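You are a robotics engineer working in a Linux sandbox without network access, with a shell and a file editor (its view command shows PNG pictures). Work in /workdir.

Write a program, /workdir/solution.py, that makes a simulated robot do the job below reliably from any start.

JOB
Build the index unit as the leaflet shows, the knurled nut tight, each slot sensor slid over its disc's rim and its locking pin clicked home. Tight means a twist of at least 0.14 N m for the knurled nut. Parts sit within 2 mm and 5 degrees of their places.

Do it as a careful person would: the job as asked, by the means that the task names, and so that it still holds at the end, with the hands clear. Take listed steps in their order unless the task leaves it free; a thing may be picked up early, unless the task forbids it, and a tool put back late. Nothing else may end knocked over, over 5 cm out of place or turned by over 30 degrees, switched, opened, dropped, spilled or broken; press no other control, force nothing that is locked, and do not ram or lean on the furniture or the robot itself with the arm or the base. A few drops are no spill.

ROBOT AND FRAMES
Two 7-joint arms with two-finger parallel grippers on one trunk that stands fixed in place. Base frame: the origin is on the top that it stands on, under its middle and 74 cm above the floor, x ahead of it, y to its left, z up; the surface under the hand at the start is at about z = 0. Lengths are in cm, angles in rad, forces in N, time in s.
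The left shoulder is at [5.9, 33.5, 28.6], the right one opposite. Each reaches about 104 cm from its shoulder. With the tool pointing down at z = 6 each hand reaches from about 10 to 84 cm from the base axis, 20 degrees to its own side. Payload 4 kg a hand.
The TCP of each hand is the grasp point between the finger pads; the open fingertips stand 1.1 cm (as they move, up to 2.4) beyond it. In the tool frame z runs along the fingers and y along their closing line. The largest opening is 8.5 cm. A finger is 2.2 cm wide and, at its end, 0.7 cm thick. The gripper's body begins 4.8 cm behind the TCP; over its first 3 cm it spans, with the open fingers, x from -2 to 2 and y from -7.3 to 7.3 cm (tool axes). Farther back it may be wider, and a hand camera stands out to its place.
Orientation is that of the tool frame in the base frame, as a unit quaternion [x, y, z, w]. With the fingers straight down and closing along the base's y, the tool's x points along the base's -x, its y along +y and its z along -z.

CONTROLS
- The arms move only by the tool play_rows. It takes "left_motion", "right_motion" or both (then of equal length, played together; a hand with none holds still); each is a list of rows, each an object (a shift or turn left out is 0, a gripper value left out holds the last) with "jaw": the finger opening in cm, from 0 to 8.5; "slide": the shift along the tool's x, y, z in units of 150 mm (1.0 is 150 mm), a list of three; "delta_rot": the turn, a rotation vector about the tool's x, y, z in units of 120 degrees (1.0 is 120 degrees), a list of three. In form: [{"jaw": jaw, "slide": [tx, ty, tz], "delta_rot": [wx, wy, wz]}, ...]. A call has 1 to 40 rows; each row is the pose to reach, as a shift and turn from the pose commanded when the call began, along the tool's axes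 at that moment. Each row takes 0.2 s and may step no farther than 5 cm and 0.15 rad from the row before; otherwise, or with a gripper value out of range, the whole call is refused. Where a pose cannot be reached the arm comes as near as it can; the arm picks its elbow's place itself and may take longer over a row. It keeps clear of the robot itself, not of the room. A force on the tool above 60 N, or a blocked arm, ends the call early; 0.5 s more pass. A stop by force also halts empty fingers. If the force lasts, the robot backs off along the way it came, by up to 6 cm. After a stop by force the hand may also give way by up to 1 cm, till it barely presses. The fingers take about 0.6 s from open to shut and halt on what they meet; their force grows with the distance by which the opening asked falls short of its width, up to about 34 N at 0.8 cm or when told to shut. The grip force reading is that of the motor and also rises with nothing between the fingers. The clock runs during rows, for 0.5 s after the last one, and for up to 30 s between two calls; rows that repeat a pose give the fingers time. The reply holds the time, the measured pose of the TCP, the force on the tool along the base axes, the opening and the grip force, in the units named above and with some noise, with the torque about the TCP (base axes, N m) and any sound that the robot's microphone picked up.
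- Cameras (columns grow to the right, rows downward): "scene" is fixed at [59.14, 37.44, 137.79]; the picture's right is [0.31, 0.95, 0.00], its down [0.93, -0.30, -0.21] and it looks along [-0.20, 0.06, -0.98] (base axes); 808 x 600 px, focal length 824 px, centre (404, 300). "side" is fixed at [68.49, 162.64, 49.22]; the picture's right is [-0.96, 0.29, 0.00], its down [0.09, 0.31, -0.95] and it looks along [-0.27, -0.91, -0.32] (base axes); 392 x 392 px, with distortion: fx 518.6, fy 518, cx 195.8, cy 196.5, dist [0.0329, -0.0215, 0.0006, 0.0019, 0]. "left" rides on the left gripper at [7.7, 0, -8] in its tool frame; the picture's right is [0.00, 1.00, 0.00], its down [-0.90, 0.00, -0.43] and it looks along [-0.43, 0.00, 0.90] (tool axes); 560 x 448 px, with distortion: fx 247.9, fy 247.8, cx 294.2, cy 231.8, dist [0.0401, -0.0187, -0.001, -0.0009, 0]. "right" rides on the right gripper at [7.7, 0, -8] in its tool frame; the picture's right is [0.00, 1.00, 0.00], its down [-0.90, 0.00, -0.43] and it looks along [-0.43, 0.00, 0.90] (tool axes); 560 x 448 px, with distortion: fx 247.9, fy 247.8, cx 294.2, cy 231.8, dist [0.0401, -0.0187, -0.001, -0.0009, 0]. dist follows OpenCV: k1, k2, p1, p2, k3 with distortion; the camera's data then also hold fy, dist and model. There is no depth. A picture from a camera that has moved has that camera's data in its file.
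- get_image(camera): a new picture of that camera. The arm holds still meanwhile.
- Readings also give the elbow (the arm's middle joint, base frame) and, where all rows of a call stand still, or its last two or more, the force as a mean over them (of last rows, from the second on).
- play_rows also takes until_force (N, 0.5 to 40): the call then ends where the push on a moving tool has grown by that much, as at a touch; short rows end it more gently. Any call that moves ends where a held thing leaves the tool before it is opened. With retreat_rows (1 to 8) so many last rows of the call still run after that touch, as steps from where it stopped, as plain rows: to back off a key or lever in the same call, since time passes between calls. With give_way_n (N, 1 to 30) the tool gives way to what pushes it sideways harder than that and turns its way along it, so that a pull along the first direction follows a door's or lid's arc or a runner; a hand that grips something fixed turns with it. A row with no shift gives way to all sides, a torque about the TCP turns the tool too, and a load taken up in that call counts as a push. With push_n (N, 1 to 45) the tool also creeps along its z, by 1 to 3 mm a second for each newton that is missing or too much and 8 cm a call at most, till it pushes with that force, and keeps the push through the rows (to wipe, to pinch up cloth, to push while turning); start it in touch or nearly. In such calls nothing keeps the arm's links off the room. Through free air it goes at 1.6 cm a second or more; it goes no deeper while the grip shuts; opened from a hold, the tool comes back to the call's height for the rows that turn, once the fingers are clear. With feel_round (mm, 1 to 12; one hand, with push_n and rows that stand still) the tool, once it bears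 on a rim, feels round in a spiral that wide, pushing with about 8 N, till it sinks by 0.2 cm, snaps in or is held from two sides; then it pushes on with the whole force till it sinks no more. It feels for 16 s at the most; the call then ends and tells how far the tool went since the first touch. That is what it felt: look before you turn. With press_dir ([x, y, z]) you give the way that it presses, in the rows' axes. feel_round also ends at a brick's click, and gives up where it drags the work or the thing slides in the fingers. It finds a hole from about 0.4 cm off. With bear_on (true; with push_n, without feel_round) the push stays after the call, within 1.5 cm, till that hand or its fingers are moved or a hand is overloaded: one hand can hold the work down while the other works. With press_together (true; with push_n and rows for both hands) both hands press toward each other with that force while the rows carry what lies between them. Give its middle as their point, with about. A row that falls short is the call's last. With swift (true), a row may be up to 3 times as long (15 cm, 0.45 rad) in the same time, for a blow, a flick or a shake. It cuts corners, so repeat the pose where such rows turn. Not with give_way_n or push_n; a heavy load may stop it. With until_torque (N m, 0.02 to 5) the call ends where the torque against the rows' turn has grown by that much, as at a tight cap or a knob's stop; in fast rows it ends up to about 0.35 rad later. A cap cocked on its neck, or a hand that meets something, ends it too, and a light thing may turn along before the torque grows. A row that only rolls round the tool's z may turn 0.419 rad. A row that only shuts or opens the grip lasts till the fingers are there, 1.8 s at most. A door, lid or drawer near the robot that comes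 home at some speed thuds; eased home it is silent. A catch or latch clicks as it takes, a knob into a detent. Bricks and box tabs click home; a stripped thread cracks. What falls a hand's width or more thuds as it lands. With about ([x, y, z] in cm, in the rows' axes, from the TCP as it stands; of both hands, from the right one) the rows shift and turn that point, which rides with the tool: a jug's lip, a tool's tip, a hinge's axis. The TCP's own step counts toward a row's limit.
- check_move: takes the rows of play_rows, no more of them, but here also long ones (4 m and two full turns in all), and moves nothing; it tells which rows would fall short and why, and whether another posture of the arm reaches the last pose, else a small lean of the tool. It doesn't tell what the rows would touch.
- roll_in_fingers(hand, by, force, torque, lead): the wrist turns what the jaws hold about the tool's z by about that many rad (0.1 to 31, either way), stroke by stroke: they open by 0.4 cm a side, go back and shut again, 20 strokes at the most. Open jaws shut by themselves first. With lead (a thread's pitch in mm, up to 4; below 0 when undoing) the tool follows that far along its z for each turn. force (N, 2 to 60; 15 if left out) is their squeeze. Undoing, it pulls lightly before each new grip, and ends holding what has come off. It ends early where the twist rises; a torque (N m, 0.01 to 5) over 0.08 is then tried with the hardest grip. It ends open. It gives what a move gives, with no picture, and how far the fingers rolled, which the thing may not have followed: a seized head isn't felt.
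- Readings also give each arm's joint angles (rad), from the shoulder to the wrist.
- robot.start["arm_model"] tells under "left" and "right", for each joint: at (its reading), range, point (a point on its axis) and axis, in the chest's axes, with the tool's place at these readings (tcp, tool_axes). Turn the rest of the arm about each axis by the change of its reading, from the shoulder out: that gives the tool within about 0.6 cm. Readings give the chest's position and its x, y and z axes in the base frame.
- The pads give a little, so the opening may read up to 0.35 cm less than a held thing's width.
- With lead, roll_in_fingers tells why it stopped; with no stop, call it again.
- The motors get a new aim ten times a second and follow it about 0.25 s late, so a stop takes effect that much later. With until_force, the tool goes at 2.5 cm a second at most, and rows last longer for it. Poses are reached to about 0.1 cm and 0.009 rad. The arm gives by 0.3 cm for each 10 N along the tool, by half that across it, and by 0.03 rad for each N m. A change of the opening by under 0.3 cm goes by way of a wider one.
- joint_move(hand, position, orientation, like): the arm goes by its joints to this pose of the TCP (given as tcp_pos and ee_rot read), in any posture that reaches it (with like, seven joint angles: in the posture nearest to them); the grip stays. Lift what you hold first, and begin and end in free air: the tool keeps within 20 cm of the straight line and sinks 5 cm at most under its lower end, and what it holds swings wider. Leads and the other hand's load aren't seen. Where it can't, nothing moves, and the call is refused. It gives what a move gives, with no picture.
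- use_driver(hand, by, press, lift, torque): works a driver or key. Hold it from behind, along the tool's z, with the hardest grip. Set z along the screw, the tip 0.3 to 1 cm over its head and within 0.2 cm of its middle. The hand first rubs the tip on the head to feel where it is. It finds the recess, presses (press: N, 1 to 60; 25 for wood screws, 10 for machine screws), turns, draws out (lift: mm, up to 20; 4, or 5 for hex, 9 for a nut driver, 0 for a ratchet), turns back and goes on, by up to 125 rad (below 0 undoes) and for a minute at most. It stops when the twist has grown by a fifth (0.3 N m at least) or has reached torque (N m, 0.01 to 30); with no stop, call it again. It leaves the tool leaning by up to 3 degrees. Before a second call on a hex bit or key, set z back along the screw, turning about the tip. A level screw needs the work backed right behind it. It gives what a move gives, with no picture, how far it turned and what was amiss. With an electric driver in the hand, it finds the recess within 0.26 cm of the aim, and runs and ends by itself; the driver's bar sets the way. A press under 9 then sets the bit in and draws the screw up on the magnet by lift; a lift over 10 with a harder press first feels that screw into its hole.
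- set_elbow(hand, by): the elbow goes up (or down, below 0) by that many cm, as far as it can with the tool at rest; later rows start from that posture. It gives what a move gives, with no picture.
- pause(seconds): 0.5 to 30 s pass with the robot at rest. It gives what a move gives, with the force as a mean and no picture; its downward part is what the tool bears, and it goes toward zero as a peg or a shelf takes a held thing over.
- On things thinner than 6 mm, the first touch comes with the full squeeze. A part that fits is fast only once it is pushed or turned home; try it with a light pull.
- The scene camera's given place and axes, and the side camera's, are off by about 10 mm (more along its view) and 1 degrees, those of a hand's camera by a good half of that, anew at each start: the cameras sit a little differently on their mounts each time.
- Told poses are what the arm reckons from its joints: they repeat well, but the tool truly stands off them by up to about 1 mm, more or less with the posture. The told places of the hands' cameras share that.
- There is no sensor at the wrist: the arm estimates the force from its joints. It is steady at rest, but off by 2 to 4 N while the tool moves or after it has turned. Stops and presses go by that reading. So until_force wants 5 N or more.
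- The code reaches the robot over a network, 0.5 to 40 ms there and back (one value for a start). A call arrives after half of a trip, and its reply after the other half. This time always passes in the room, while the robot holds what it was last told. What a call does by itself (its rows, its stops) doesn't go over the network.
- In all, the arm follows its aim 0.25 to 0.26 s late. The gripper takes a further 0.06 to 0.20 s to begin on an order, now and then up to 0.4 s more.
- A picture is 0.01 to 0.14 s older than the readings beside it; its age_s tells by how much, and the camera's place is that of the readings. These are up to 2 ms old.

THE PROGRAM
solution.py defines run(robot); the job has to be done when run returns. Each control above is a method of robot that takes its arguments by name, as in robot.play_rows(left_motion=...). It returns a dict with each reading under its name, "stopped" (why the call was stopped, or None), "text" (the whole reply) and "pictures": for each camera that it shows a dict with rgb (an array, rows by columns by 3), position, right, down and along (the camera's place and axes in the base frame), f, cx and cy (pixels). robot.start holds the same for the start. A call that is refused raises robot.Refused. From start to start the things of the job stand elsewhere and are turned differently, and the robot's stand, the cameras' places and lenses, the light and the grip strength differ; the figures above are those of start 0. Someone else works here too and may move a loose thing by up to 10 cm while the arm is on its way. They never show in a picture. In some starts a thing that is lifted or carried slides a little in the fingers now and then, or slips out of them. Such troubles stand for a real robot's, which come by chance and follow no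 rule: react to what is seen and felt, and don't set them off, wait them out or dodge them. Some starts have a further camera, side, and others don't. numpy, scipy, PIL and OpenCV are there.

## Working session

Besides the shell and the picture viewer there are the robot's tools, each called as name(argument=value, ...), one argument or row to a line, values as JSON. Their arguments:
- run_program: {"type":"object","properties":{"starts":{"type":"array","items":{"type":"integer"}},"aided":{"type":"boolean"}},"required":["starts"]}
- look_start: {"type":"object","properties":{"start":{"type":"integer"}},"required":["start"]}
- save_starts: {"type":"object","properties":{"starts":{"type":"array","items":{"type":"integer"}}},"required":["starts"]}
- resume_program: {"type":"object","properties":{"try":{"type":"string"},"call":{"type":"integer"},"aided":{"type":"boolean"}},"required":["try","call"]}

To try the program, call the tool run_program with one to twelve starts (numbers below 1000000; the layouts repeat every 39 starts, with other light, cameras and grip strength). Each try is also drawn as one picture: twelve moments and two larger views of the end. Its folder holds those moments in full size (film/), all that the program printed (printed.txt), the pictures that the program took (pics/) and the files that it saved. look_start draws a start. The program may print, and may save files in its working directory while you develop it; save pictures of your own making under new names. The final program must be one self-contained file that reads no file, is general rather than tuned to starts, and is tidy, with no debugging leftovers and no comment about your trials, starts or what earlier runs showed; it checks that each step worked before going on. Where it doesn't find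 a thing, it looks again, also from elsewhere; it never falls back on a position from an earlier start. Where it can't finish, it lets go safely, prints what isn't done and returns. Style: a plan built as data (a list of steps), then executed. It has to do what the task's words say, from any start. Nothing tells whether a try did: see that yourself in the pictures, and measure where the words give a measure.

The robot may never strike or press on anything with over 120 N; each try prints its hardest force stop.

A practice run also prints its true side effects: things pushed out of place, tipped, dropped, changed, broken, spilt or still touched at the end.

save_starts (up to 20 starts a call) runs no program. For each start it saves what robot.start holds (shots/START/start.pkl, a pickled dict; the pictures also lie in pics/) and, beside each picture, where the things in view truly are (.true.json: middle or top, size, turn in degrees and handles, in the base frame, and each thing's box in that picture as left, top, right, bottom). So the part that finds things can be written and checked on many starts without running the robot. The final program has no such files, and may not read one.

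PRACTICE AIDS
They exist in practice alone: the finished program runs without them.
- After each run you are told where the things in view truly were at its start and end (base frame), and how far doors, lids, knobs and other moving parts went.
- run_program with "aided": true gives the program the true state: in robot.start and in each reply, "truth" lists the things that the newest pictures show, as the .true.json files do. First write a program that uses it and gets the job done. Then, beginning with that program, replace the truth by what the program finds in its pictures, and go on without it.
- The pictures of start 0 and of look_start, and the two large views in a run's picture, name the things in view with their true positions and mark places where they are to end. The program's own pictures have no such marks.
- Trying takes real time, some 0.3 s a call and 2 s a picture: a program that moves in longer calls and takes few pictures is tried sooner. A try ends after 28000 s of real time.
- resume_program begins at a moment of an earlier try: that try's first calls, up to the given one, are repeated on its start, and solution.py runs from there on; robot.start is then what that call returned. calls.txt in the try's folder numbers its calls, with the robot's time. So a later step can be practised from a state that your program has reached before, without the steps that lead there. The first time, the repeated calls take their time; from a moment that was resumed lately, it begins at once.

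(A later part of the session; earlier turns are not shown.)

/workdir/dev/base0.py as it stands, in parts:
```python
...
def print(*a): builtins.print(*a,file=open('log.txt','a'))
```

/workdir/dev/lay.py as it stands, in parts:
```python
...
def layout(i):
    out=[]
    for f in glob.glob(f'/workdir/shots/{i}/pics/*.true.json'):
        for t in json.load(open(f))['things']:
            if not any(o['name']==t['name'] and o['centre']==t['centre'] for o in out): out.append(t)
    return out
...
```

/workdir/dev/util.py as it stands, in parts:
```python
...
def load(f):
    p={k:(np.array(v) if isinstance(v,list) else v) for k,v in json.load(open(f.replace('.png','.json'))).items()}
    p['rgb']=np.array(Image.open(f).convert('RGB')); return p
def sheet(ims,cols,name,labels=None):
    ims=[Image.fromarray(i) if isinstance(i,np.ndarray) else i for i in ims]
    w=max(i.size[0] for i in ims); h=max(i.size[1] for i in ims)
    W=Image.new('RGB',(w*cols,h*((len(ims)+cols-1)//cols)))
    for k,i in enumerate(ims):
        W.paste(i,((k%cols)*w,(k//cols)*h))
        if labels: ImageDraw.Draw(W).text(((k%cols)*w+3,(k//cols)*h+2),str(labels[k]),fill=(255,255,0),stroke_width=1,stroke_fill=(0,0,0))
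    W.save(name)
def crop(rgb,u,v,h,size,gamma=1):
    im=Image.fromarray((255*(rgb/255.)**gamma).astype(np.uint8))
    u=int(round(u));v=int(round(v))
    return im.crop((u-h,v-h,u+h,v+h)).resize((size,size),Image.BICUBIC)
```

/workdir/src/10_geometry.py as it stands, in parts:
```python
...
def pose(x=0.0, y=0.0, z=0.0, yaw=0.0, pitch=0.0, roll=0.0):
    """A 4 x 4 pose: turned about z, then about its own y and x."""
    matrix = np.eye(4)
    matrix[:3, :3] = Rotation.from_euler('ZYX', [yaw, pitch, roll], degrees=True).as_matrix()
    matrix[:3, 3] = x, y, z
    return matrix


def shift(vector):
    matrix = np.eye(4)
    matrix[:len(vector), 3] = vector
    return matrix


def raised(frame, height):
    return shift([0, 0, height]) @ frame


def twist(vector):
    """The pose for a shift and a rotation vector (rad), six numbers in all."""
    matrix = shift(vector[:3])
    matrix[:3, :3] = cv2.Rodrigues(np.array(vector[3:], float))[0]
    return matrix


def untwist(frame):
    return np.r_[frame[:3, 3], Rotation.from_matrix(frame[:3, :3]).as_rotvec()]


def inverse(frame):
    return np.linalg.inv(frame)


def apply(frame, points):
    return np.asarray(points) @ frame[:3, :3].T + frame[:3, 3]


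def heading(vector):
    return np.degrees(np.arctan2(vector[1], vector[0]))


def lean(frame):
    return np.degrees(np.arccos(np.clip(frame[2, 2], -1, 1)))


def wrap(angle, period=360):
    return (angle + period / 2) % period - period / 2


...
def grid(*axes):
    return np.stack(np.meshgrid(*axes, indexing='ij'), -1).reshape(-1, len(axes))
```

View /workdir/pics/a.png

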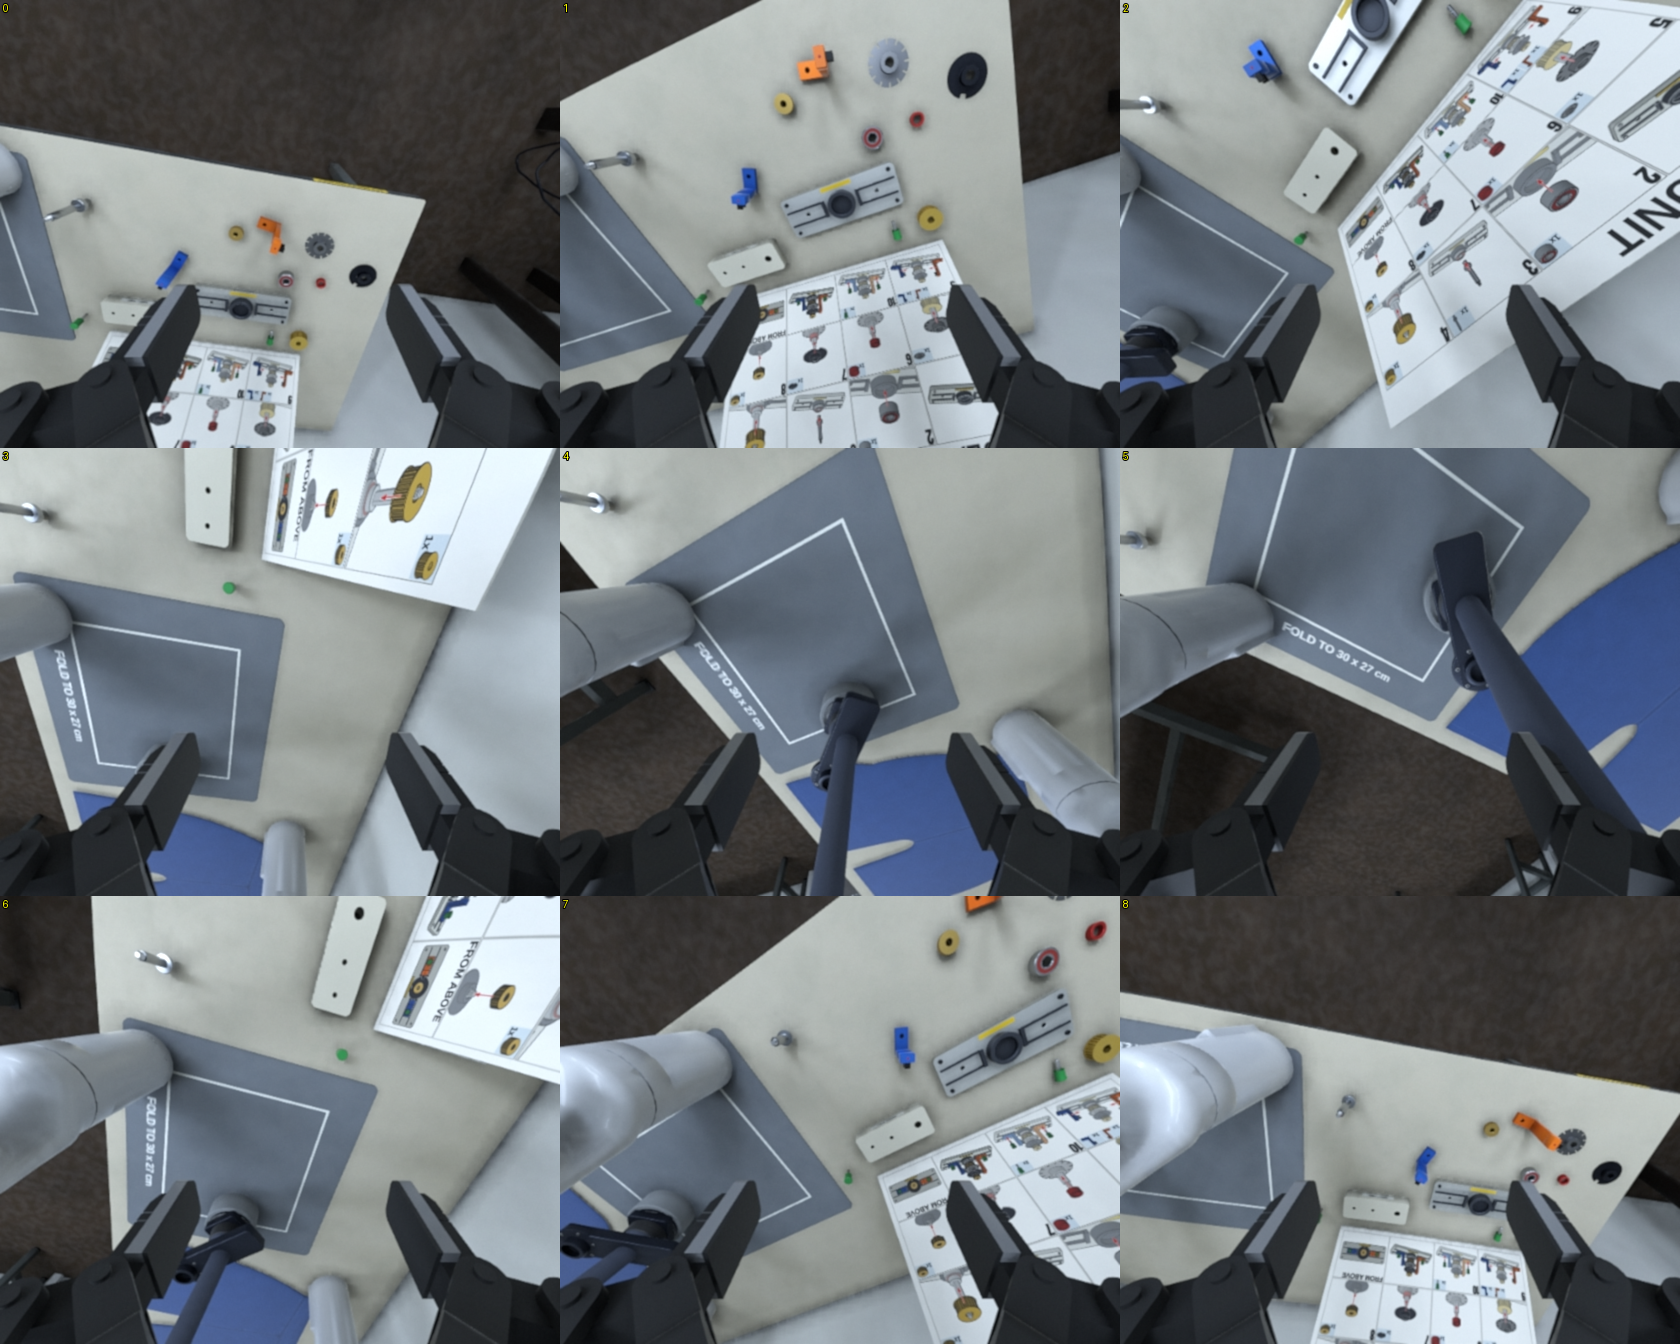

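```bash
cd /workdir && cat > src/20_shapes.py <<'EOF'


# ------------------------------------------------------------------ shapes

def circle(radius, x=0.0, y=0.0, flat=None):
    """A round polygon; flat cuts it off that far from its middle, on the -y side."""
    cut = np.arccos(flat / radius) if flat else np.pi / 32
    angles = np.linspace(cut, 2 * np.pi - cut, 32)
    return np.c_[x + radius * np.sin(angles), y - radius * np.cos(angles)]


def box(xs, ys):
    (left, right), (front, back) = sorted(xs), sorted(ys)
    return np.array([[left, front], [right, front], [right, back], [left, back]], float)


class Prism:
    """An upright prism over a convex polygon; with no height, a hole or mark on a face."""

    def __init__(self, corners, low, high=None, paint=None):
        self.corners, self.paint = corners, paint
        self.solid = high is not None
        self.low, self.high = low, high if self.solid else low
        sides = np.roll(corners, -1, 0) - corners
        lengths = np.linalg.norm(sides, axis=1)
        sides /= lengths[:, None]
        self.normals = sides[:, ::-1] * [1, -1]
        self.offsets = np.sum(self.normals * corners, 1)
        self.sharp = np.sum(sides * np.roll(sides, 1, 0), 1) < 0.9
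        self.spacing = 0.08 * np.sqrt(lengths.sum())
        run = np.arange(self.spacing / 2, lengths.sum(), self.spacing)
        side = np.searchsorted(np.cumsum(lengths), run)
        self.rim = corners[side] + sides[side] * (run - (np.cumsum(lengths) - lengths)[side])[:, None]
        self.rim_ways = sides[side]
        self.face = at_height(self.rim - self.spacing * self.normals[side], self.high)

    def edges(self, eye):
        """Points on the edges and the silhouette, and the way that each edge runs."""
        levels = {self.low, self.high}
        facing = self.normals @ eye[:2] > self.offsets
        posts = self.corners[self.sharp | (facing != np.roll(facing, 1))]
        heights = np.arange(self.low + self.spacing / 2, self.high, self.spacing)
        points = [at_height(self.rim, z) for z in levels] + [at_height(posts, z) for z in heights]
        ways = [at_height(self.rim_ways, 0)] * len(levels) + [at_height(0 * posts, 1)] * len(heights)
        return np.hstack([np.vstack(points), np.vstack(ways)])

    def hides(self, points, eye):
        normals = np.vstack([at_height(self.normals, 0), [0, 0, 1], [0, 0, -1]])
        room = np.r_[self.offsets, self.high, -self.low] - 0.01 - points @ normals.T
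        rate = (eye - points) @ normals.T + 1e-9
        share = room / rate
        return np.where(rate < 0, share, 0).max(1) < np.where(rate > 0, share, 1).min(1)

    def distance(self, points):
        beside = (points[:, :2] @ self.normals.T - self.offsets).max(1)
        beyond = np.maximum(points[:, 2] - self.high, self.low - points[:, 2])
        return np.where(np.minimum(beside, beyond) > 0, np.hypot(beside, beyond), np.maximum(beside, beyond))


class Shape:
    """A body made of prisms. The first one is the spot by which it is looked for."""

    def __init__(self, *prisms):
        self.prisms = prisms
        self.spot = prisms[0]
        self.solids = [prism for prism in prisms if prism.solid]
        self.radius = max(np.linalg.norm(prism.corners, axis=1).max() for prism in prisms)
        self.height = max(prism.high for prism in prisms)

    def hides(self, points, eye):
        return np.any([prism.hides(points, eye) for prism in self.solids], 0)

    def outline(self, eye):
        edges = np.vstack([prism.edges(eye) for prism in self.prisms])
        return np.hsplit(edges[~self.hides(edges[:, :3], eye)], 2)

    def distance(self, points):
        return np.min([prism.distance(points) for prism in self.solids], 0)
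EOF
cat >> src/10_geometry.py <<'EOF'


def at_height(points, height):
    return np.c_[points, np.full(len(points), height)]
EOF
python3 - <<'EOF'
import sys; sys.path.insert(0,'/workdir/dev')
from lay import layout
import numpy as np
for i in range(39):
    L=layout(i); g=lambda n:[t for t in L if n in t['name']]
    l=g('leaflet'); b=g('board')
    print(i,[(t['centre'],t['yaw'],t['size']) for t in l[:1]+b[:1]])
EOF
```

```text
0 [([57.9, 22.0, 13.3], -136.0, [42.0, 19.3, 26.5]), ([35.7, 25.8, 1.1], -135.0, [13.0, 5.6, 2.2])]
1 [([61.3, 21.4, 13.3], -147.0, [42.0, 19.3, 26.5]), ([32.2, 22.3, 1.1], -135.0, [13.0, 5.6, 2.2])]
2 [([57.1, 22.7, 13.3], -136.0, [42.0, 19.3, 26.5]), ([32.2, 22.3, 1.1], -135.0, [13.0, 5.6, 2.2])]
3 [([60.8, 26.1, 13.3], -143.0, [42.0, 19.3, 26.5]), ([32.2, 22.3, 1.1], -135.0, [13.0, 5.6, 2.2])]
4 [([58.9, 24.2, 13.3], -138.0, [42.0, 19.3, 26.5]), ([32.2, 22.3, 1.1], -135.0, [13.0, 5.6, 2.2])]
5 [([52.0, 19.4, 13.3], -132.0, [42.0, 19.3, 26.5]), ([32.2, 22.3, 1.1], -135.0, [13.0, 5.6, 2.2])]
6 [([62.0, 26.3, 13.3], -131.0, [42.0, 19.3, 26.5]), ([39.2, 29.4, 1.1], -135.0, [13.0, 5.6, 2.2])]
7 [([37.0, 3.1, 13.3], -139.0, [42.0, 19.3, 26.5]), ([18.0, 8.1, 1.1], -135.0, [13.0, 5.6, 2.2])]
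8 [([51.7, 16.0, 13.3], -131.0, [42.0, 19.3, 26.5]), ([25.1, 15.2, 1.1], -135.0, [13.0, 5.6, 2.2])]
9 [([64.3, 26.1, 13.3], -138.0, [42.0, 19.3, 26.5]), ([39.2, 29.4, 1.1], -135.0, [13.0, 5.6, 2.2])]
10 [([50.4, 12.2, 13.3], -131.0, [42.0, 19.3, 26.5]), ([25.1, 15.2, 1.1], -135.0, [13.0, 5.6, 2.2])]
11 [([56.1, 17.6, 13.3], -139.0, [42.0, 19.3, 26.5]), ([32.2, 22.3, 1.1], -135.0, [13.0, 5.6, 2.2])]
12 [([59.9, 24.1, 13.3], -128.0, [42.0, 19.3, 26.5]), ([32.2, 22.3, 1.1], -135.0, [13.0, 5.6, 2.2])]
13 [([52.6, 13.8, 13.3], -137.0, [42.0, 19.3, 26.5]), ([25.1, 15.2, 1.1], -135.0, [13.0, 5.6, 2.2])]
14 [([55.6, 22.3, 13.3], -134.0, [42.0, 19.3, 26.5]), ([32.2, 22.3, 1.1], -135.0, [13.0, 5.6, 2.2])]
15 [([60.6, 22.2, 13.3], -142.0, [42.0, 19.3, 26.5]), ([32.2, 22.3, 1.1], -135.0, [13.0, 5.6, 2.2])]
16 [([58.6, 26.3, 13.3], -139.0, [42.0, 19.3, 26.5]), ([35.7, 25.8, 1.1], -135.0, [13.0, 5.6, 2.2])]
17 [([43.3, 6.0, 13.3], -141.0, [42.0, 19.3, 26.5]), ([18.0, 8.1, 1.1], -135.0, [13.0, 5.6, 2.2])]
18 [([57.0, 23.6, 13.3], -131.0, [42.0, 19.3, 26.5]), ([32.2, 22.3, 1.1], -135.0, [13.0, 5.6, 2.2])]
19 [([55.1, 15.7, 13.3], -131.0, [42.0, 19.3, 26.5]), ([25.1, 15.2, 1.1], -135.0, [13.0, 5.6, 2.2])]
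20 [([39.2, 29.3, 1.1], -135.0, [13.0, 5.6, 2.2])]
21 [([58.6, 21.1, 13.3], -123.0, [42.0, 19.3, 26.5]), ([32.2, 22.3, 1.1], -135.0, [13.0, 5.6, 2.2])]
22 [([56.7, 19.7, 13.3], -140.0, [42.0, 19.3, 26.5]), ([32.2, 22.3, 1.1], -135.0, [13.0, 5.6, 2.2])]
23 [([57.2, 19.9, 13.3], -128.0, [42.0, 19.3, 26.5]), ([32.2, 22.3, 1.1], -135.0, [13.0, 5.6, 2.2])]
24 [([58.3, 19.2, 13.3], -148.0, [42.0, 19.3, 26.5]), ([32.2, 22.3, 1.1], -135.0, [13.0, 5.6, 2.2])]
25 [([57.1, 22.2, 13.3], -130.0, [42.0, 19.3, 26.5]), ([32.2, 22.3, 1.1], -135.0, [13.0, 5.6, 2.2])]
26 [([45.6, 11.5, 13.3], -134.0, [42.0, 19.3, 26.5]), ([18.7, 14.2, 1.1], -149.0, [13.0, 5.6, 2.2])]
27 [([59.1, 22.3, 13.3], -143.0, [42.0, 19.3, 26.5]), ([32.2, 22.3, 1.1], -135.0, [13.0, 5.6, 2.2])]
28 [([61.5, 25.2, 13.3], -130.0, [42.0, 19.3, 26.5]), ([39.2, 29.4, 1.1], -135.0, [13.0, 5.6, 2.2])]
29 [([56.6, 18.6, 13.3], -136.0, [42.0, 19.3, 26.5]), ([25.1, 15.2, 1.1], -135.0, [13.0, 5.6, 2.2])]
30 [([55.0, 19.5, 13.3], -135.0, [42.0, 19.3, 26.5]), ([32.2, 22.3, 1.1], -135.0, [13.0, 5.6, 2.2])]
31 [([61.2, 26.9, 13.3], -136.0, [42.0, 19.3, 26.5]), ([39.2, 29.4, 1.1], -135.0, [13.0, 5.6, 2.2])]
32 [([57.1, 20.4, 13.3], -128.0, [42.0, 19.3, 26.5]), ([32.2, 22.3, 1.1], -135.0, [13.0, 5.6, 2.2])]
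33 [([53.5, 19.7, 13.3], -137.0, [42.0, 19.3, 26.5]), ([25.1, 15.2, 1.1], -135.0, [13.0, 5.6, 2.2])]
34 [([67.8, 30.5, 13.3], -139.0, [42.0, 19.3, 26.5]), ([39.2, 29.4, 1.1], -135.0, [13.0, 5.6, 2.2])]
35 [([55.3, 15.4, 13.3], -142.0, [42.0, 19.3, 26.5]), ([25.8, 12.7, 1.1], -119.0, [13.0, 5.6, 2.2])]
36 [([59.6, 20.3, 13.3], -128.0, [42.0, 19.3, 26.5]), ([32.2, 22.3, 1.1], -135.0, [13.0, 5.6, 2.2])]
37 [([54.3, 18.3, 13.3], -142.0, [42.0, 19.3, 26.5]), ([25.1, 15.2, 1.1], -135.0, [13.0, 5.6, 2.2])]
38 [([57.9, 21.9, 13.3], -135.0, [42.0, 19.3, 26.5]), ([32.2, 22.3, 1.1], -135.0, [13.0, 5.6, 2.2])]
```

```bash
cd /workdir && python3 - <<'EOF'
import sys,pickle; sys.path.insert(0,'/workdir/dev')
from util import *
v=pickle.load(open('runs/006_start0/views.pkl','rb'))
print(type(v),len(v),type(v[0]), [ (x[0] if isinstance(x,tuple) else None) for x in v])
c=pickle.load(open('runs/005_start0/close.pkl','rb'))
print([x[0] for x in c]); print(c[0][1].keys())
w=pickle.load(open('runs/024_start0/views.pkl','rb')); print([x[0] for x in w])
print(np.load('dev/cal0.npy'))
import glob; print(glob.glob('runs/00[89]*/*.pkl'))
EOF
```

```text
<class 'list'> 23 <class 'dict'> [None, None, None, None, None, None, None, None, None, None, None, None, None, None, None, None, None, None, None, None, None, None, None]
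['ball bearing', 'ball bearing', 'index shaft', 'index shaft', 'timing pulley', 'timing pulley', 'slotted disc', 'slotted disc', 'spacer ring', 'spacer ring', 'home disc', 'home disc', 'short slot sensor', 'short slot sensor', 'tall slot sensor', 'tall slot sensor', 'knurled nut', 'knurled nut', 'locking pin', 'locking pin', 'locking pin', 'locking pin', 'shaft board', 'shaft board', 'plate', 'plate']
dict_keys(['position', 'right', 'down', 'along', 'f', 'cx', 'cy', 'fy', 'dist', 'model', 'age_s', 'rgb'])
['tall above', 'tall at', 'tall held', 'tall over', 'tall down', 'tall in', 'tall left', 'short above', 'short at', 'short held', 'short over', 'short down', 'short in', 'short left', 'pin above', 'pin held', 'pin over', 'pin in', 'end']
[-3.35360357e-01  2.54707957e-01 -2.30226479e-01 -6.06918023e-03
 -4.75652468e-03  5.88412737e-03  4.23455745e+01  3.95616021e+01
  1.15319552e+00  5.10181664e+01  4.81909934e+01  1.16107525e+00
  4.23543955e+01  3.57253812e+01  1.32515964e+00  3.85468882e+01
  3.95525664e+01  1.32561663e+00  5.48536204e+01  4.81675886e+01
  1.34631242e+00  5.10409945e+01  5.19986845e+01  1.33906640e+00]
['runs/008_start0/views.pkl', 'runs/009_start0/views.pkl']
```

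```bash
cd /workdir && cat > src/25_things.py <<'EOF'


def slot(angle, width, inner, outer):
    corners = at_height(box([inner, outer], [-width / 2, width / 2]), 0)
    return apply(pose(yaw=angle), corners)[:, :2]


def disc(paint, *cuts):
    return Shape(Prism(circle(2.75), 0, 0.2, paint), Prism(circle(1.2), 0.2, 1.1),
                 Prism(circle(0.63, flat=0.52), 1.1), *[Prism(cut, 0.2) for cut in cuts])


def sensor(paint, height):
    """About the foot of its post; the fork points to -x."""
    return Shape(Prism(box([-0.45, 0.45], [-1, 1]), 1, height - 1.8, paint),
                 Prism(box([-0.45, 3.55], [-1, 1]), 0, 1, paint),
                 Prism(box([-0.75, 0.45], [-1, 1]), height - 1.8, height, paint),
                 Prism(box([-1.65, -0.75], [-0.5, 0.5]), height - 1.8, height),
                 Prism(circle(0.3, 2.35), 1))


PLATE = Shape(
    Prism(circle(2.3), 1.2, 2.4, 'dark'), Prism(box([-9.8, 9.8], [-3.6, 3.6]), 0, 1.2),
    Prism(circle(1.65), 2.4), Prism(box([-2.6, 2.6], [-3.35, -2.7]), 1.2, paint='gold'),
    *[Prism(circle(0.35, *at), 1.2) for at in grid([-8.8, 8.8], [-2.7, 2.7])],
    *[Prism(circle(0.3, x), 1.2) for x in (-6.1, 6.1)],
    *[Prism(box([2.75 * x, 3.3 * x], [-1.4, 1.4]), 1.2, 1.7) for x in (-1, 1)],
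    *[Prism(box([3.3 * x, 9.5 * x], [1.07 * y, 1.4 * y]), 1.2, 1.5) for x, y in grid([-1, 1], [-1, 1])])
BOARD = Shape(Prism(circle(0.65), 2.2, paint='dark'), Prism(box([-2.5, 10.5], [-2.8, 2.8]), 0, 2.2),
              Prism(circle(0.32, 5), 2.2), Prism(circle(0.32, 8.5), 2.2))
BEARING = Shape(Prism(circle(1.33), 1.6, paint='red'), Prism(circle(1.6), 0, 1.6),
                Prism(circle(0.85), 1.6), Prism(circle(0.62), 1.6))
SHAFT = Shape(Prism(circle(1.1), 1.5, 2.3, 'steel'), Prism(circle(0.6), 0, 1.5),
              Prism(circle(0.6, flat=0.44), 2.3, 7.2), Prism(circle(0.4), 7.2, 8.2))
PULLEY = Shape(Prism(circle(2), 0, 1.8, 'gold'), Prism(circle(0.63, flat=0.52), 1.8))
SLOTTED_DISC = disc('steel', *[slot(angle, 0.25, 2.2, 2.75) for angle in range(0, 360, 30)])
SPACER = Shape(Prism(circle(1), 0, 1, 'red'), Prism(circle(0.63), 1))
HOME_DISC = disc('dark', slot(-90, 0.8, 2.17, 2.72))
NUT = Shape(Prism(circle(1.3), 0, 1.4, 'gold'), Prism(circle(0.4), 1.4))
TALL_SENSOR, SHORT_SENSOR = sensor('orange', 7.8), sensor('blue', 5.7)
PIN = Shape(Prism(circle(0.75), 2, 3.6, 'green'), Prism(circle(0.28), 0, 2))
EOF
cat > src/28_hand.py <<'EOF'


# -------------------------------------------------------------------- hand

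def fingertip(jaw):
    """How far the fingertips stand beyond the TCP; they swing on links."""
    return np.sqrt(5.75 ** 2 - (jaw / 2 - 0.55) ** 2) - 3.33


def section(xs, ys, z):
    return at_height(grid(xs, ys), z)


def fingers(jaw):
    """Both fingers in the tool's frame, as blocks of eight corners."""
    inner, tip = jaw / 2, fingertip(jaw)
    profile = [(1.1, inner, inner + 0.75, tip), (1.1, inner, inner + 1.4, tip - 3.75),
               (1.95, inner + 0.3, inner + 3.1, tip - 5.3), (2, jaw / 4, 6.8, -6.4)]
    return [np.vstack([section([-x, x], [side * near, side * far], z) for x, near, far, z in ends])
            for side in (-1, 1) for ends in zip(profile, profile[1:])]
EOF
cat > src/30_vision.py <<'EOF'


# ------------------------------------------------------------------ vision

TOLD_MOUNT = pose(7.7, 0, -8, pitch=-25.46) @ pose(yaw=90)


def ramp(values, zero, one):
    return np.clip((values - zero) / (one - zero), 0, 1)


def blur(image, sigma):
    return cv2.GaussianBlur(image, (0, 0), sigma)


def sample(image, pixels, interpolation=cv2.INTER_LINEAR):
    """The image's values at a table of pixels; zero outside it."""
    return cv2.remap(image, np.float32(pixels), None, interpolation)


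def paint_maps(rgb):
    """For each paint, how much each pixel looks like it, from 0 to 1."""
    image = np.float32(rgb) / 255
    hue, saturation, value = cv2.split(cv2.cvtColor(image, cv2.COLOR_RGB2HSV))
    around = np.float32(cv2.medianBlur(rgb, 75)) / 255

    def tint(middle, width, pale):
        return ramp(np.abs(wrap(hue - middle)), width + 6, width) * ramp(saturation, pale, pale + 0.15)

    return dict(red=tint(355, 15, 0.2), orange=tint(23, 8, 0.4), gold=tint(48, 10, 0.25),
                green=tint(130, 35, 0.25), blue=tint(218, 15, 0.4), dark=ramp(value, 0.5, 0.3),
                white=ramp(image.min(2), 0.6, 0.8),
                steel=ramp(np.abs(image - around).max(2), 0.02, 0.12) * ramp(saturation, 0.4, 0.25))


def edge_field(rgb):
    """Squared gradients with their angle doubled, so that both polarities add up."""
    image = blur(np.float32(rgb), 0.6)
    across, down = cv2.Scharr(image, -1, 1, 0) / 32, cv2.Scharr(image, -1, 0, 1) / 32
    return np.dstack([np.mean(across ** 2 - down ** 2, 2), np.mean(2 * across * down, 2)])


class View:
    """A picture of the hand's camera, and where the tool stood for it."""

    FAINT_EDGE = 12

    def __init__(self, picture, tool, jaw, mount, doubt):
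        self.picture, self.tool, self.camera = picture, tool, tool @ mount
        self.paints = paint_maps(picture['rgb'])
        self.edges = edge_field(picture['rgb'])
        self.clear_edges = self.edges / (np.linalg.norm(self.edges, axis=2)[..., None] + self.FAINT_EDGE)
        self.open = np.ones(picture['rgb'].shape[:2], np.uint8)
        for block in fingers(jaw):
            cv2.fillConvexPoly(self.open, cv2.convexHull(np.int32(self.pixels(tool, block))), 0)
        self.open = cv2.erode(self.open, None, iterations=doubt, borderValue=0)

    def project(self, points):
        """Pixels of points that are given in the camera's frame."""
        lens = self.picture
        k1, k2, p1, p2, k3 = lens.get('dist', [0] * 5)
        x, y = np.moveaxis(points[..., :2] / np.maximum(points[..., 2:], 1), -1, 0)
        square = np.minimum(x * x + y * y, 2.5)
        gain = 1 + square * (k1 + square * (k2 + square * k3)) + 2 * (p1 * y + p2 * x)
        return np.stack([lens['cx'] + lens['f'] * (x * gain + p2 * square),
                         lens['cy'] + lens.get('fy', lens['f']) * (y * gain + p1 * square)], -1)

    def pixels(self, frame, points):
        return self.project(apply(inverse(self.camera) @ frame, points))

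    def sees(self, points, blockers=()):
        seen = sample(self.open, self.pixels(np.eye(4), points)[None], cv2.INTER_NEAREST)[0] > 0
        for shape, frame in blockers:
            seen &= ~shape.hides(apply(inverse(frame), points), (inverse(frame) @ self.camera)[:3, 3])
        return seen

    def outline(self, shape, frame, blockers=()):
        """The shape's edge points in view, their pixels and the edges' normals in the picture."""
        points, ways = shape.outline((inverse(frame) @ self.camera)[:3, 3])
        seen = self.sees(apply(frame, points), blockers)
        pixels = self.pixels(frame, points[seen])
        runs = self.pixels(frame, points[seen] + 0.01 * ways[seen]) - pixels
        return points[seen], pixels, np.arctan2(runs[:, 0], -runs[:, 1])
EOF
cat > dev/lib.py <<'EOF'
import glob,pickle,sys,time
sys.path.insert(0,'/workdir/dev')
for _f in sorted(glob.glob('/workdir/src/*.py')): exec(compile(open(_f).read(),_f,'exec'))
from util import sheet,crop
from lay import layout
from PIL import Image,ImageDraw
np.set_printoptions(suppress=True,precision=3,linewidth=200)
def told(p):
    C=shift(p['position']); C[:3,:3]=Rotation.from_matrix(np.c_[p['right'],p['down'],p['along']]).as_matrix(); return C
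def mkview(p,mount=TOLD_MOUNT,doubt=3,off=0):
    T=told(p)@inverse(TOLD_MOUNT); T[:3,3]-=off
    return View(p,T,p.get('w',8.5),mount,doubt)
def overlay(v,things,size=300,half=None,dots=True,gamma=1):
    P=np.vstack([v.outline(s,f)[1] for s,f in things])
    if not len(P): return Image.new('RGB',(size,size))
    c=np.round((P.max(0)+P.min(0))/2); h=half or int(np.ptp(P,axis=0).max()/2+7)
    im=crop(v.picture['rgb'],*c,h,size,gamma); d=ImageDraw.Draw(im)
    if dots:
        for u,w in (P-c+h+.5)*size/2/h: d.rectangle([u-.6,w-.6,u+.4,w+.4],fill=(255,0,255))
    return im
EOF
cat > dev/t1.py <<'EOF'
from lib import *
M0=TOLD_MOUNT@twist(np.load('/workdir/dev/cal0.npy')[:6])
a=pickle.load(open('/workdir/runs/009_start0/views.pkl','rb')); b=pickle.load(open('/workdir/runs/024_start0/views.pkl','rb'))
print([(x[0],x[1]['w']) for x in a]) if isinstance(a[0],tuple) else print([p['w'] for p in a])
c=pickle.load(open('/workdir/runs/008_start0/views.pkl','rb'))
print([(x[0],x[1]['w']) for x in c]) if isinstance(c[0],tuple) else print([p['w'] for p in c])
ims=[]
s=pickle.load(open('/workdir/runs/025_start0/views.pkl','rb'))
for p in [s[1],b[0][1],b[2][1],b[15][1]]:
    t=time.time(); v=mkview(p,M0); print(time.time()-t)
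    im=p['rgb'].copy(); im[cv2.morphologyEx(v.open,cv2.MORPH_GRADIENT,np.ones((2,2),np.uint8))>0]=(255,0,255); ims.append(im[200:])
sheet(ims,2,'/workdir/pics/a.png')
EOF
cat dev/ba1.py | head -30; cd dev && python3 t1.py
```

```text
import warnings; warnings.simplefilter('ignore')
src=open('dev/ba0.py').read().split('B=[blobs')[0].replace('print(','(')
exec(src)
o2=o[:13]+[o[20]]
B=[blobs(p) for p in o2]
P=np.array([[6.1,0,1.2],[-6.1,0,1.2],[8.8,2.7,1.4],[8.8,-2.7,1.4],[-8.8,2.7,1.4],[-8.8,-2.7,1.4]])
P0=P@Rot.from_euler('z',-135.2,degrees=True).as_matrix().T+[46.68,43.88,0]
x=np.r_[np.zeros(6),P0.ravel()]
for gate in (16,6,3):
    obs=[]
    for i,(p,b) in enumerate(zip(o2,B)):
        uv=proj(cam(p,x,0,i),x[6:].reshape(-1,3))
        for j,u in enumerate(uv):
            d=np.linalg.norm(b-u,axis=1)
            if np.nanmin(d)<gate: obs.append((i,j,b[np.nanargmin(d)]))
    f=lambda x:np.concatenate([proj(cam(o2[i],x,0,i),x[6+3*j:9+3*j])[0]-u for i,j,u in obs])
    x=least_squares(f,x,loss='soft_l1').x
print(len(obs),np.sqrt(np.mean(f(x)**2)),x[:3],np.degrees(x[3:6])); print(x[6:].reshape(-1,3)); np.save('dev/cal0.npy',x)
def rect(p,o,ex,ey,w,h,s=80,gam=.75):
    a,b=np.meshgrid(np.arange(-w/2,w/2,1/s),np.arange(h[1],h[0],-1/s))
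    uv=proj(p,o+a.reshape(-1,1)*ex+b.reshape(-1,1)*ey).reshape(*a.shape,2).astype(np.float32)
    im=cv2.remap((255*(p['rgb']/255)**gam).astype(np.uint8),uv[...,0],uv[...,1],cv2.INTER_CUBIC)
    for u in np.arange(-int(w/2),w/2,.5):
        for v in np.arange(np.ceil(h[0]),h[1],.5):
            cv2.circle(im,(int((u+w/2)*s),int((h[1]-v)*s)),2 if u%1==0 and v%1==0 else 1,(0,255,255) if u==0 or v==0 else (255,255,0),-1)
    return im
if __name__=='__main__':
    a=rect(cam(o[-2],x,0,0),np.array([37.6,58.5,0]),hv(-100),Z,4,(-1,9),90)
    b=rect(cam(o[-1],x,0,0),np.array([32.1,49.2,0])-hv(-47)*1.0,hv(-137),Z,7,(-1,9),90)
    c=rect(cam(o[-1],x,0,0),np.array([32.1,49.2,0])-hv(-47)*0.45,hv(-137),Z,7,(-1,9),90)
[1.04, 3.04, 3.96, 5.29, 2.4, 3.4, 2.01, 3.2, 2.4, 3.4]
[3.2, 4.49, 1.04, 3.04, 3.04]
0.06827569007873535
0.0620877742767334
0.05908346176147461
0.05721163749694824
```

View /workdir/pics/a.png

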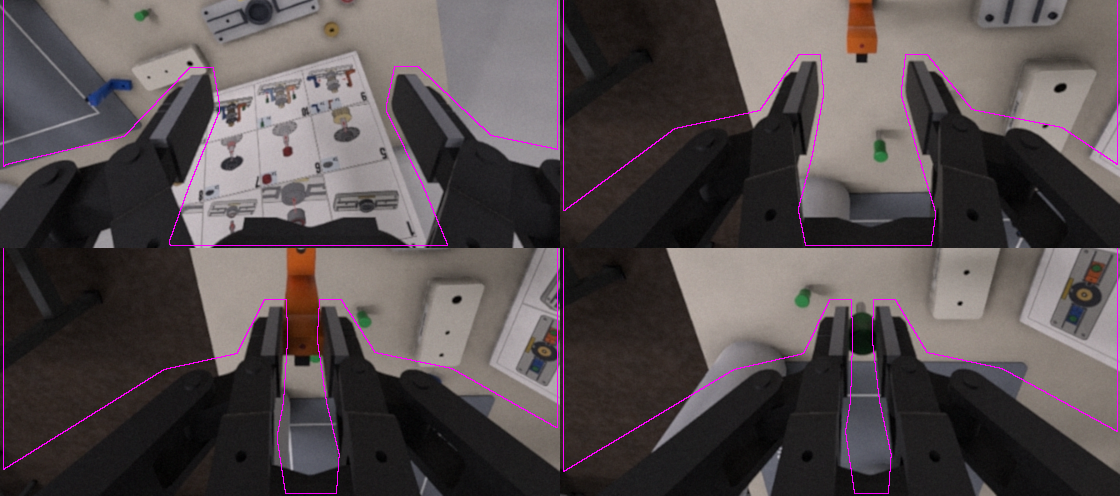

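```bash
cd /workdir && python3 - <<'EOF'
s=open('src/28_hand.py').read()
s+='''

def block(xs, ys, zs):
    return grid(zs, xs, ys)[:, [1, 2, 0]]


PALM = block([-2.2, 2.2], [-6.8, 6.8], [-6.9, -10])
HOUSINGS = [block([-3.8, 3.8], [-4.2, 4.2], [-7.8, -36]), block([3.5, 10.6], [-2, 2], [-7.6, -12.5]),
            block([-6.3, 0], [-3, 3], [-9.5, -14]), block([0, 8.5], [-4.5, 4.5], [-15, -19])]
'''
open('src/28_hand.py','w').write(s)
s=open('src/30_vision.py').read()
s=s.replace("for block in fingers(jaw):","for corners in fingers(jaw) + [PALM]:").replace("self.pixels(tool, block)","self.pixels(tool, corners)")
s+='''
    def find_edges(self, pixels, normals, reach):
        """How far along each normal the picture's edge lies, and how clear it is."""
        steps = np.linspace(-reach, reach, 21)
        around = pixels[:, None] + steps[:, None] * unit(normals)[:, None]
        energy = np.sum(sample(self.edges, around, cv2.INTER_CUBIC) * unit(2 * normals)[:, None], 2)
        before, here, after = energy[:, :-2], energy[:, 1:-1], energy[:, 2:]
        peaks = np.where((here > before) & (here > after) & (here > 0), here, 0)
        best = np.argmax(peaks ** 0.25 * np.exp(-(steps[1:-1] / reach) ** 2), 1)
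        before, here, after, peak = [table[np.arange(len(best)), best] for table in (before, here, after, peaks)]
        nudge = np.clip((after - before) / (2 * np.maximum(2 * here - before - after, 1e-6)), -1, 1)
        return steps[best + 1] + nudge * reach / 10, peak / (peak + self.FAINT_EDGE)


def edge_scores(shape, frame, views, moves=((0, 0, 0),), blockers=()):
    """The share of the outline that the pictures bear out, for each small move of the shape."""
    total, count = np.zeros(len(moves)), 5
    for view in views:
        points, _, normals = view.outline(shape, frame, blockers)
        if len(points):
            pixels = view.pixels(np.eye(4), apply(frame, points) + np.array(moves)[:, None])
            total += np.sum(sample(view.clear_edges, pixels) * unit(2 * normals), (1, 2))
            count += len(points)
    return total / count


def paint_score(shape, frame, views, blockers=()):
    """How well the shape's painted faces show their paints."""
    shares = []
    for prism in shape.prisms:
        if prism.paint:
            found = [sample(view.paints[prism.paint], view.pixels(frame, prism.face)[None])[0]
                     [view.sees(apply(frame, prism.face), blockers)] for view in views]
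            shares.append(np.concatenate([[0], *found]).mean())
    return np.prod(shares) ** (1 / len(shares))


def adjust(shape, views, placing, spread, reaches=(4, 2.5, 1.5), blockers=()):
    """Fit the numbers in placing(numbers, view), the shape's pose, to the pictures' edges."""
    spread = np.array(spread, float)
    scaled = np.zeros(len(spread))
    for reach in reaches:
        matches = []
        for view in views:
            points, pixels, normals = view.outline(shape, placing(scaled * spread, view), blockers)
            if len(points):
                offsets, weights = view.find_edges(pixels, normals, reach)
                matches.append((view, points, unit(normals), np.sum(pixels * unit(normals), 1) + offsets, weights))

        def misfits(trial):
            rows = [trial]
            for view, points, normals, targets, weights in matches:
                error = np.sum(view.pixels(placing(trial * spread, view), points) * normals, 1) - targets
                rows.append(weights * error / np.sqrt(1 + (3 * error / reach) ** 2))
            return np.concatenate(rows)

        scaled = least_squares(misfits, scaled, method='lm', max_nfev=12 * len(spread)).x
    return scaled * spread
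'''
open('src/30_vision.py','w').write(s)
s=open('src/10_geometry.py').read()
s+='''

def unit(angles):
    return np.stack([np.cos(angles), np.sin(angles)], -1)
'''
s=s.replace("""    matrix = np.eye(4)
    matrix[:3, :3] = Rotation.from_euler('ZYX', [yaw, pitch, roll], degrees=True).as_matrix()
    matrix[:3, 3] = x, y, z
    return matrix
""","""    yaw, pitch, roll = np.radians([yaw, pitch, roll])
    return twist([x, y, z, 0, 0, yaw]) @ twist([0, 0, 0, 0, pitch, 0]) @ twist([0, 0, 0, roll, 0, 0])
""")
open('src/10_geometry.py','w').write(s)
EOF
cat >> dev/lib.py <<'EOF'
SH={'ball bearing':BEARING,'index shaft':SHAFT,'timing pulley':PULLEY,'slotted disc':SLOTTED_DISC,'spacer ring':SPACER,'home disc':HOME_DISC,'short slot sensor':SHORT_SENSOR,'tall slot sensor':TALL_SENSOR,'knurled nut':NUT,'locking pin':PIN,'shaft board':BOARD,'plate':PLATE}
def true_frame(t):
    F=pose(*t['centre'][:2],t['foot_top_z'][0],t['yaw'])
    return F@shift([-.95 if 'sensor' in t['name'] else -4 if 'board' in t['name'] else 0])
EOF
cat > dev/t2.py <<'EOF'
from lib import *
M0=TOLD_MOUNT@twist(np.load('/workdir/dev/cal0.npy')[:6])
o=pickle.load(open('/workdir/runs/006_start0/views.pkl','rb'))
P=pose(46.68,43.88,0,-135.15)
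M=TOLD_MOUNT
for doubt,reaches in((15,(12,8,5)),(3,(4,2.5,1.5))):
    V=[mkview(p,M,doubt) for p in o[:13]]; t=time.time()
    x=adjust(PLATE,V,lambda n,v:v.camera@inverse(v.camera@twist(n[:6]))@P@pose(*n[6:]),[.6,.6,1,.01,.01,.01,1,1,.3,2],reaches)
    M=M@twist(x[:6]); P=P@pose(*x[6:]); print(untwist(inverse(TOLD_MOUNT)@M),P[:3,3],heading(P[:,0]),time.time()-t)
V=[mkview(p,M) for p in o[:13]]; np.save('M0.npy',M)
for v in V: print(round(lean(v.tool)),round(heading(-v.tool[:,0])),v.camera[:3,3],adjust(PLATE,[v],lambda n,v:shift(n[:3])@P@pose(yaw=n[3]),[1,1,1,2]),edge_scores(PLATE,P,[v]))
sheet([overlay(V[i],[(PLATE,P)],700) for i in (0,9)],2,'../pics/a.png')
EOF
cd dev && python3 t2.py
```

```text
[-0.333  0.159 -0.022 -0.006 -0.005  0.006] [46.693 43.866 -0.184] -135.15377062712105 0.6743311882019043
[-0.336  0.171 -0.016 -0.006 -0.005  0.006] [46.693 43.871 -0.156] -135.13349658983518 0.9515867233276367
180 -45 [42.527 48.348 28.137] [ 0.008 -0.005 -0.008  0.01 ] [0.842]
180 -45 [43.258 47.688 19.028] [-0.023 -0.    -0.001 -0.003] [0.809]
180 20 [42.543 42.815 19.068] [ 0.002  0.02   0.03  -0.016] [0.826]
180 -110 [47.974 49.055 19.049] [-0.018 -0.002  0.023 -0.084] [0.823]
180 -160 [50.876 46.564 19.09 ] [ 0.008 -0.008  0.023  0.06 ] [0.834]
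180 135 [50.094 41.711 19.129] [0.015 0.014 0.03  0.026] [0.836]
180 135 [50.843 41.021 28.099] [0.024 0.008 0.007 0.008] [0.85]
180 -135 [50.428 48.822 28.12 ] [-0.009 -0.004  0.018 -0.045] [0.836]
180 -135 [46.209 44.583 19.05 ] [0.003 0.005 0.012 0.121] [0.842]
180 -45 [46.828 44.108 19.068] [ 0.    -0.006 -0.065 -0.   ] [0.851]
180 -45 [43.927 47.008 12.578] [ 0.016 -0.017 -0.015 -0.018] [0.77]
180 -45 [46.077 44.818 12.588] [ 0.014 -0.051 -0.058 -0.057] [0.737]
180 -45 [42.457 48.439 12.578] [-0.004  0.006  0.011 -0.032] [0.671]
```

View /workdir/pics/a.png

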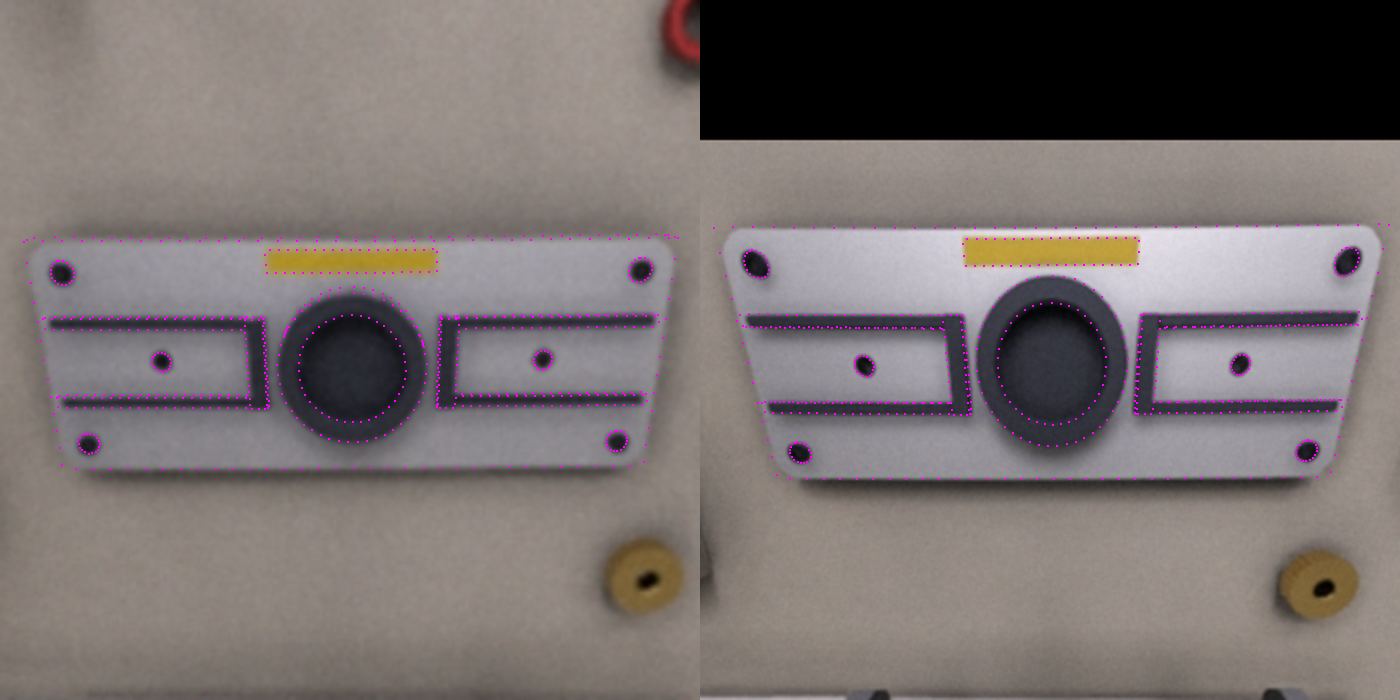

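```bash
cd /workdir && cat > dev/dims.py <<'EOF'
from lib import *
def sharp(shape,F,views):
    tot=0;n=0
    for v in views:
        pts,pix,nr=v.outline(shape,F)
        if len(pts):
            e=np.sum(sample(v.edges,pix[None],cv2.INTER_CUBIC)[0]*unit(2*nr),1); tot+=np.sum(np.maximum(e,0)**.4); n+=len(e)
    return tot/max(n,1)
def descend(f,x,steps,scales=(1,.5,.25,.12)):
    x=np.array(x,float); best=f(x)
    for s in scales:
        for rep in range(3):
            ch=False
            for i,st in enumerate(steps):
                for sg in (1,-1):
                    y=x.copy(); y[i]+=sg*s*st; b=f(y)
                    if b>best: best,x,ch=b,y,True; break
            if not ch: break
    return x,best
EOF
cat > dev/t3.py <<'EOF'
from dims import *
M=np.load('M0.npy')
c=pickle.load(open('/workdir/runs/005_start0/close.pkl','rb'))
ims=[]
for k in range(0,24,2):
    name=c[k][0]; V=[mkview(c[k+j][1],M) for j in (0,1)]; t=c[k][2]
    if isinstance(t,list): 
        ts=[q for q in t if q['name']==name]; t=min(ts,key=lambda q:np.linalg.norm(V[0].pixels(np.eye(4),[q['centre']])[0]-[290,200]))
    F=raised(true_frame(t),-.156); S=SH[name]
    x=adjust(S,V,lambda n,v:shift(n[:2])@F@pose(yaw=n[2]),[.5,.5,5]); F=shift(x[:2])@F@pose(yaw=x[2])
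    print(name,x,[edge_scores(S,F,[v]) for v in V],paint_score(S,F,V))
    if k!=20: ims+=[overlay(v,[(S,F)],290,gamma=.7) for v in V]
sheet(ims,6,'../pics/a.png')
EOF
cd dev && python3 t3.py
```

```text
ball bearing [0.035 0.015 0.602] [array([0.573]), array([0.625])] 0.9863013698630136
index shaft [ 0.029 -0.018  0.623] [array([0.423]), array([0.592])] 0.9747749291249176
timing pulley [0.052 0.014 0.162] [array([0.702]), array([0.707])] 0.9887640449438202
slotted disc [-0.054  0.032 -0.603] [array([0.466]), array([0.504])] 0.9129014937273626
spacer ring [-0.038  0.056  1.916] [array([0.791]), array([0.806])] 0.9841269841269841
home disc [0.049 0.036 1.404] [array([0.515]), array([0.489])] 0.9472942551243163
short slot sensor [-0.084  0.066  0.57 ] [array([0.586]), array([0.588])] 0.8465979867166679
tall slot sensor [ 0.002  0.017 -0.169] [array([0.649]), array([0.647])] 0.9466845226156647
knurled nut [-0.034  0.023  0.814] [array([0.655]), array([0.661])] 0.9155587439667688
locking pin [0.041 0.011 0.126] [array([0.572]), array([0.721])] 0.9812585007060658
locking pin [0.076 0.034 0.201] [array([0.772]), array([0.767])] 0.9818181818181818
shaft board [ 0.047  0.041 -0.197] [array([0.319]), array([0.536])] 0.5200375511845136
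```

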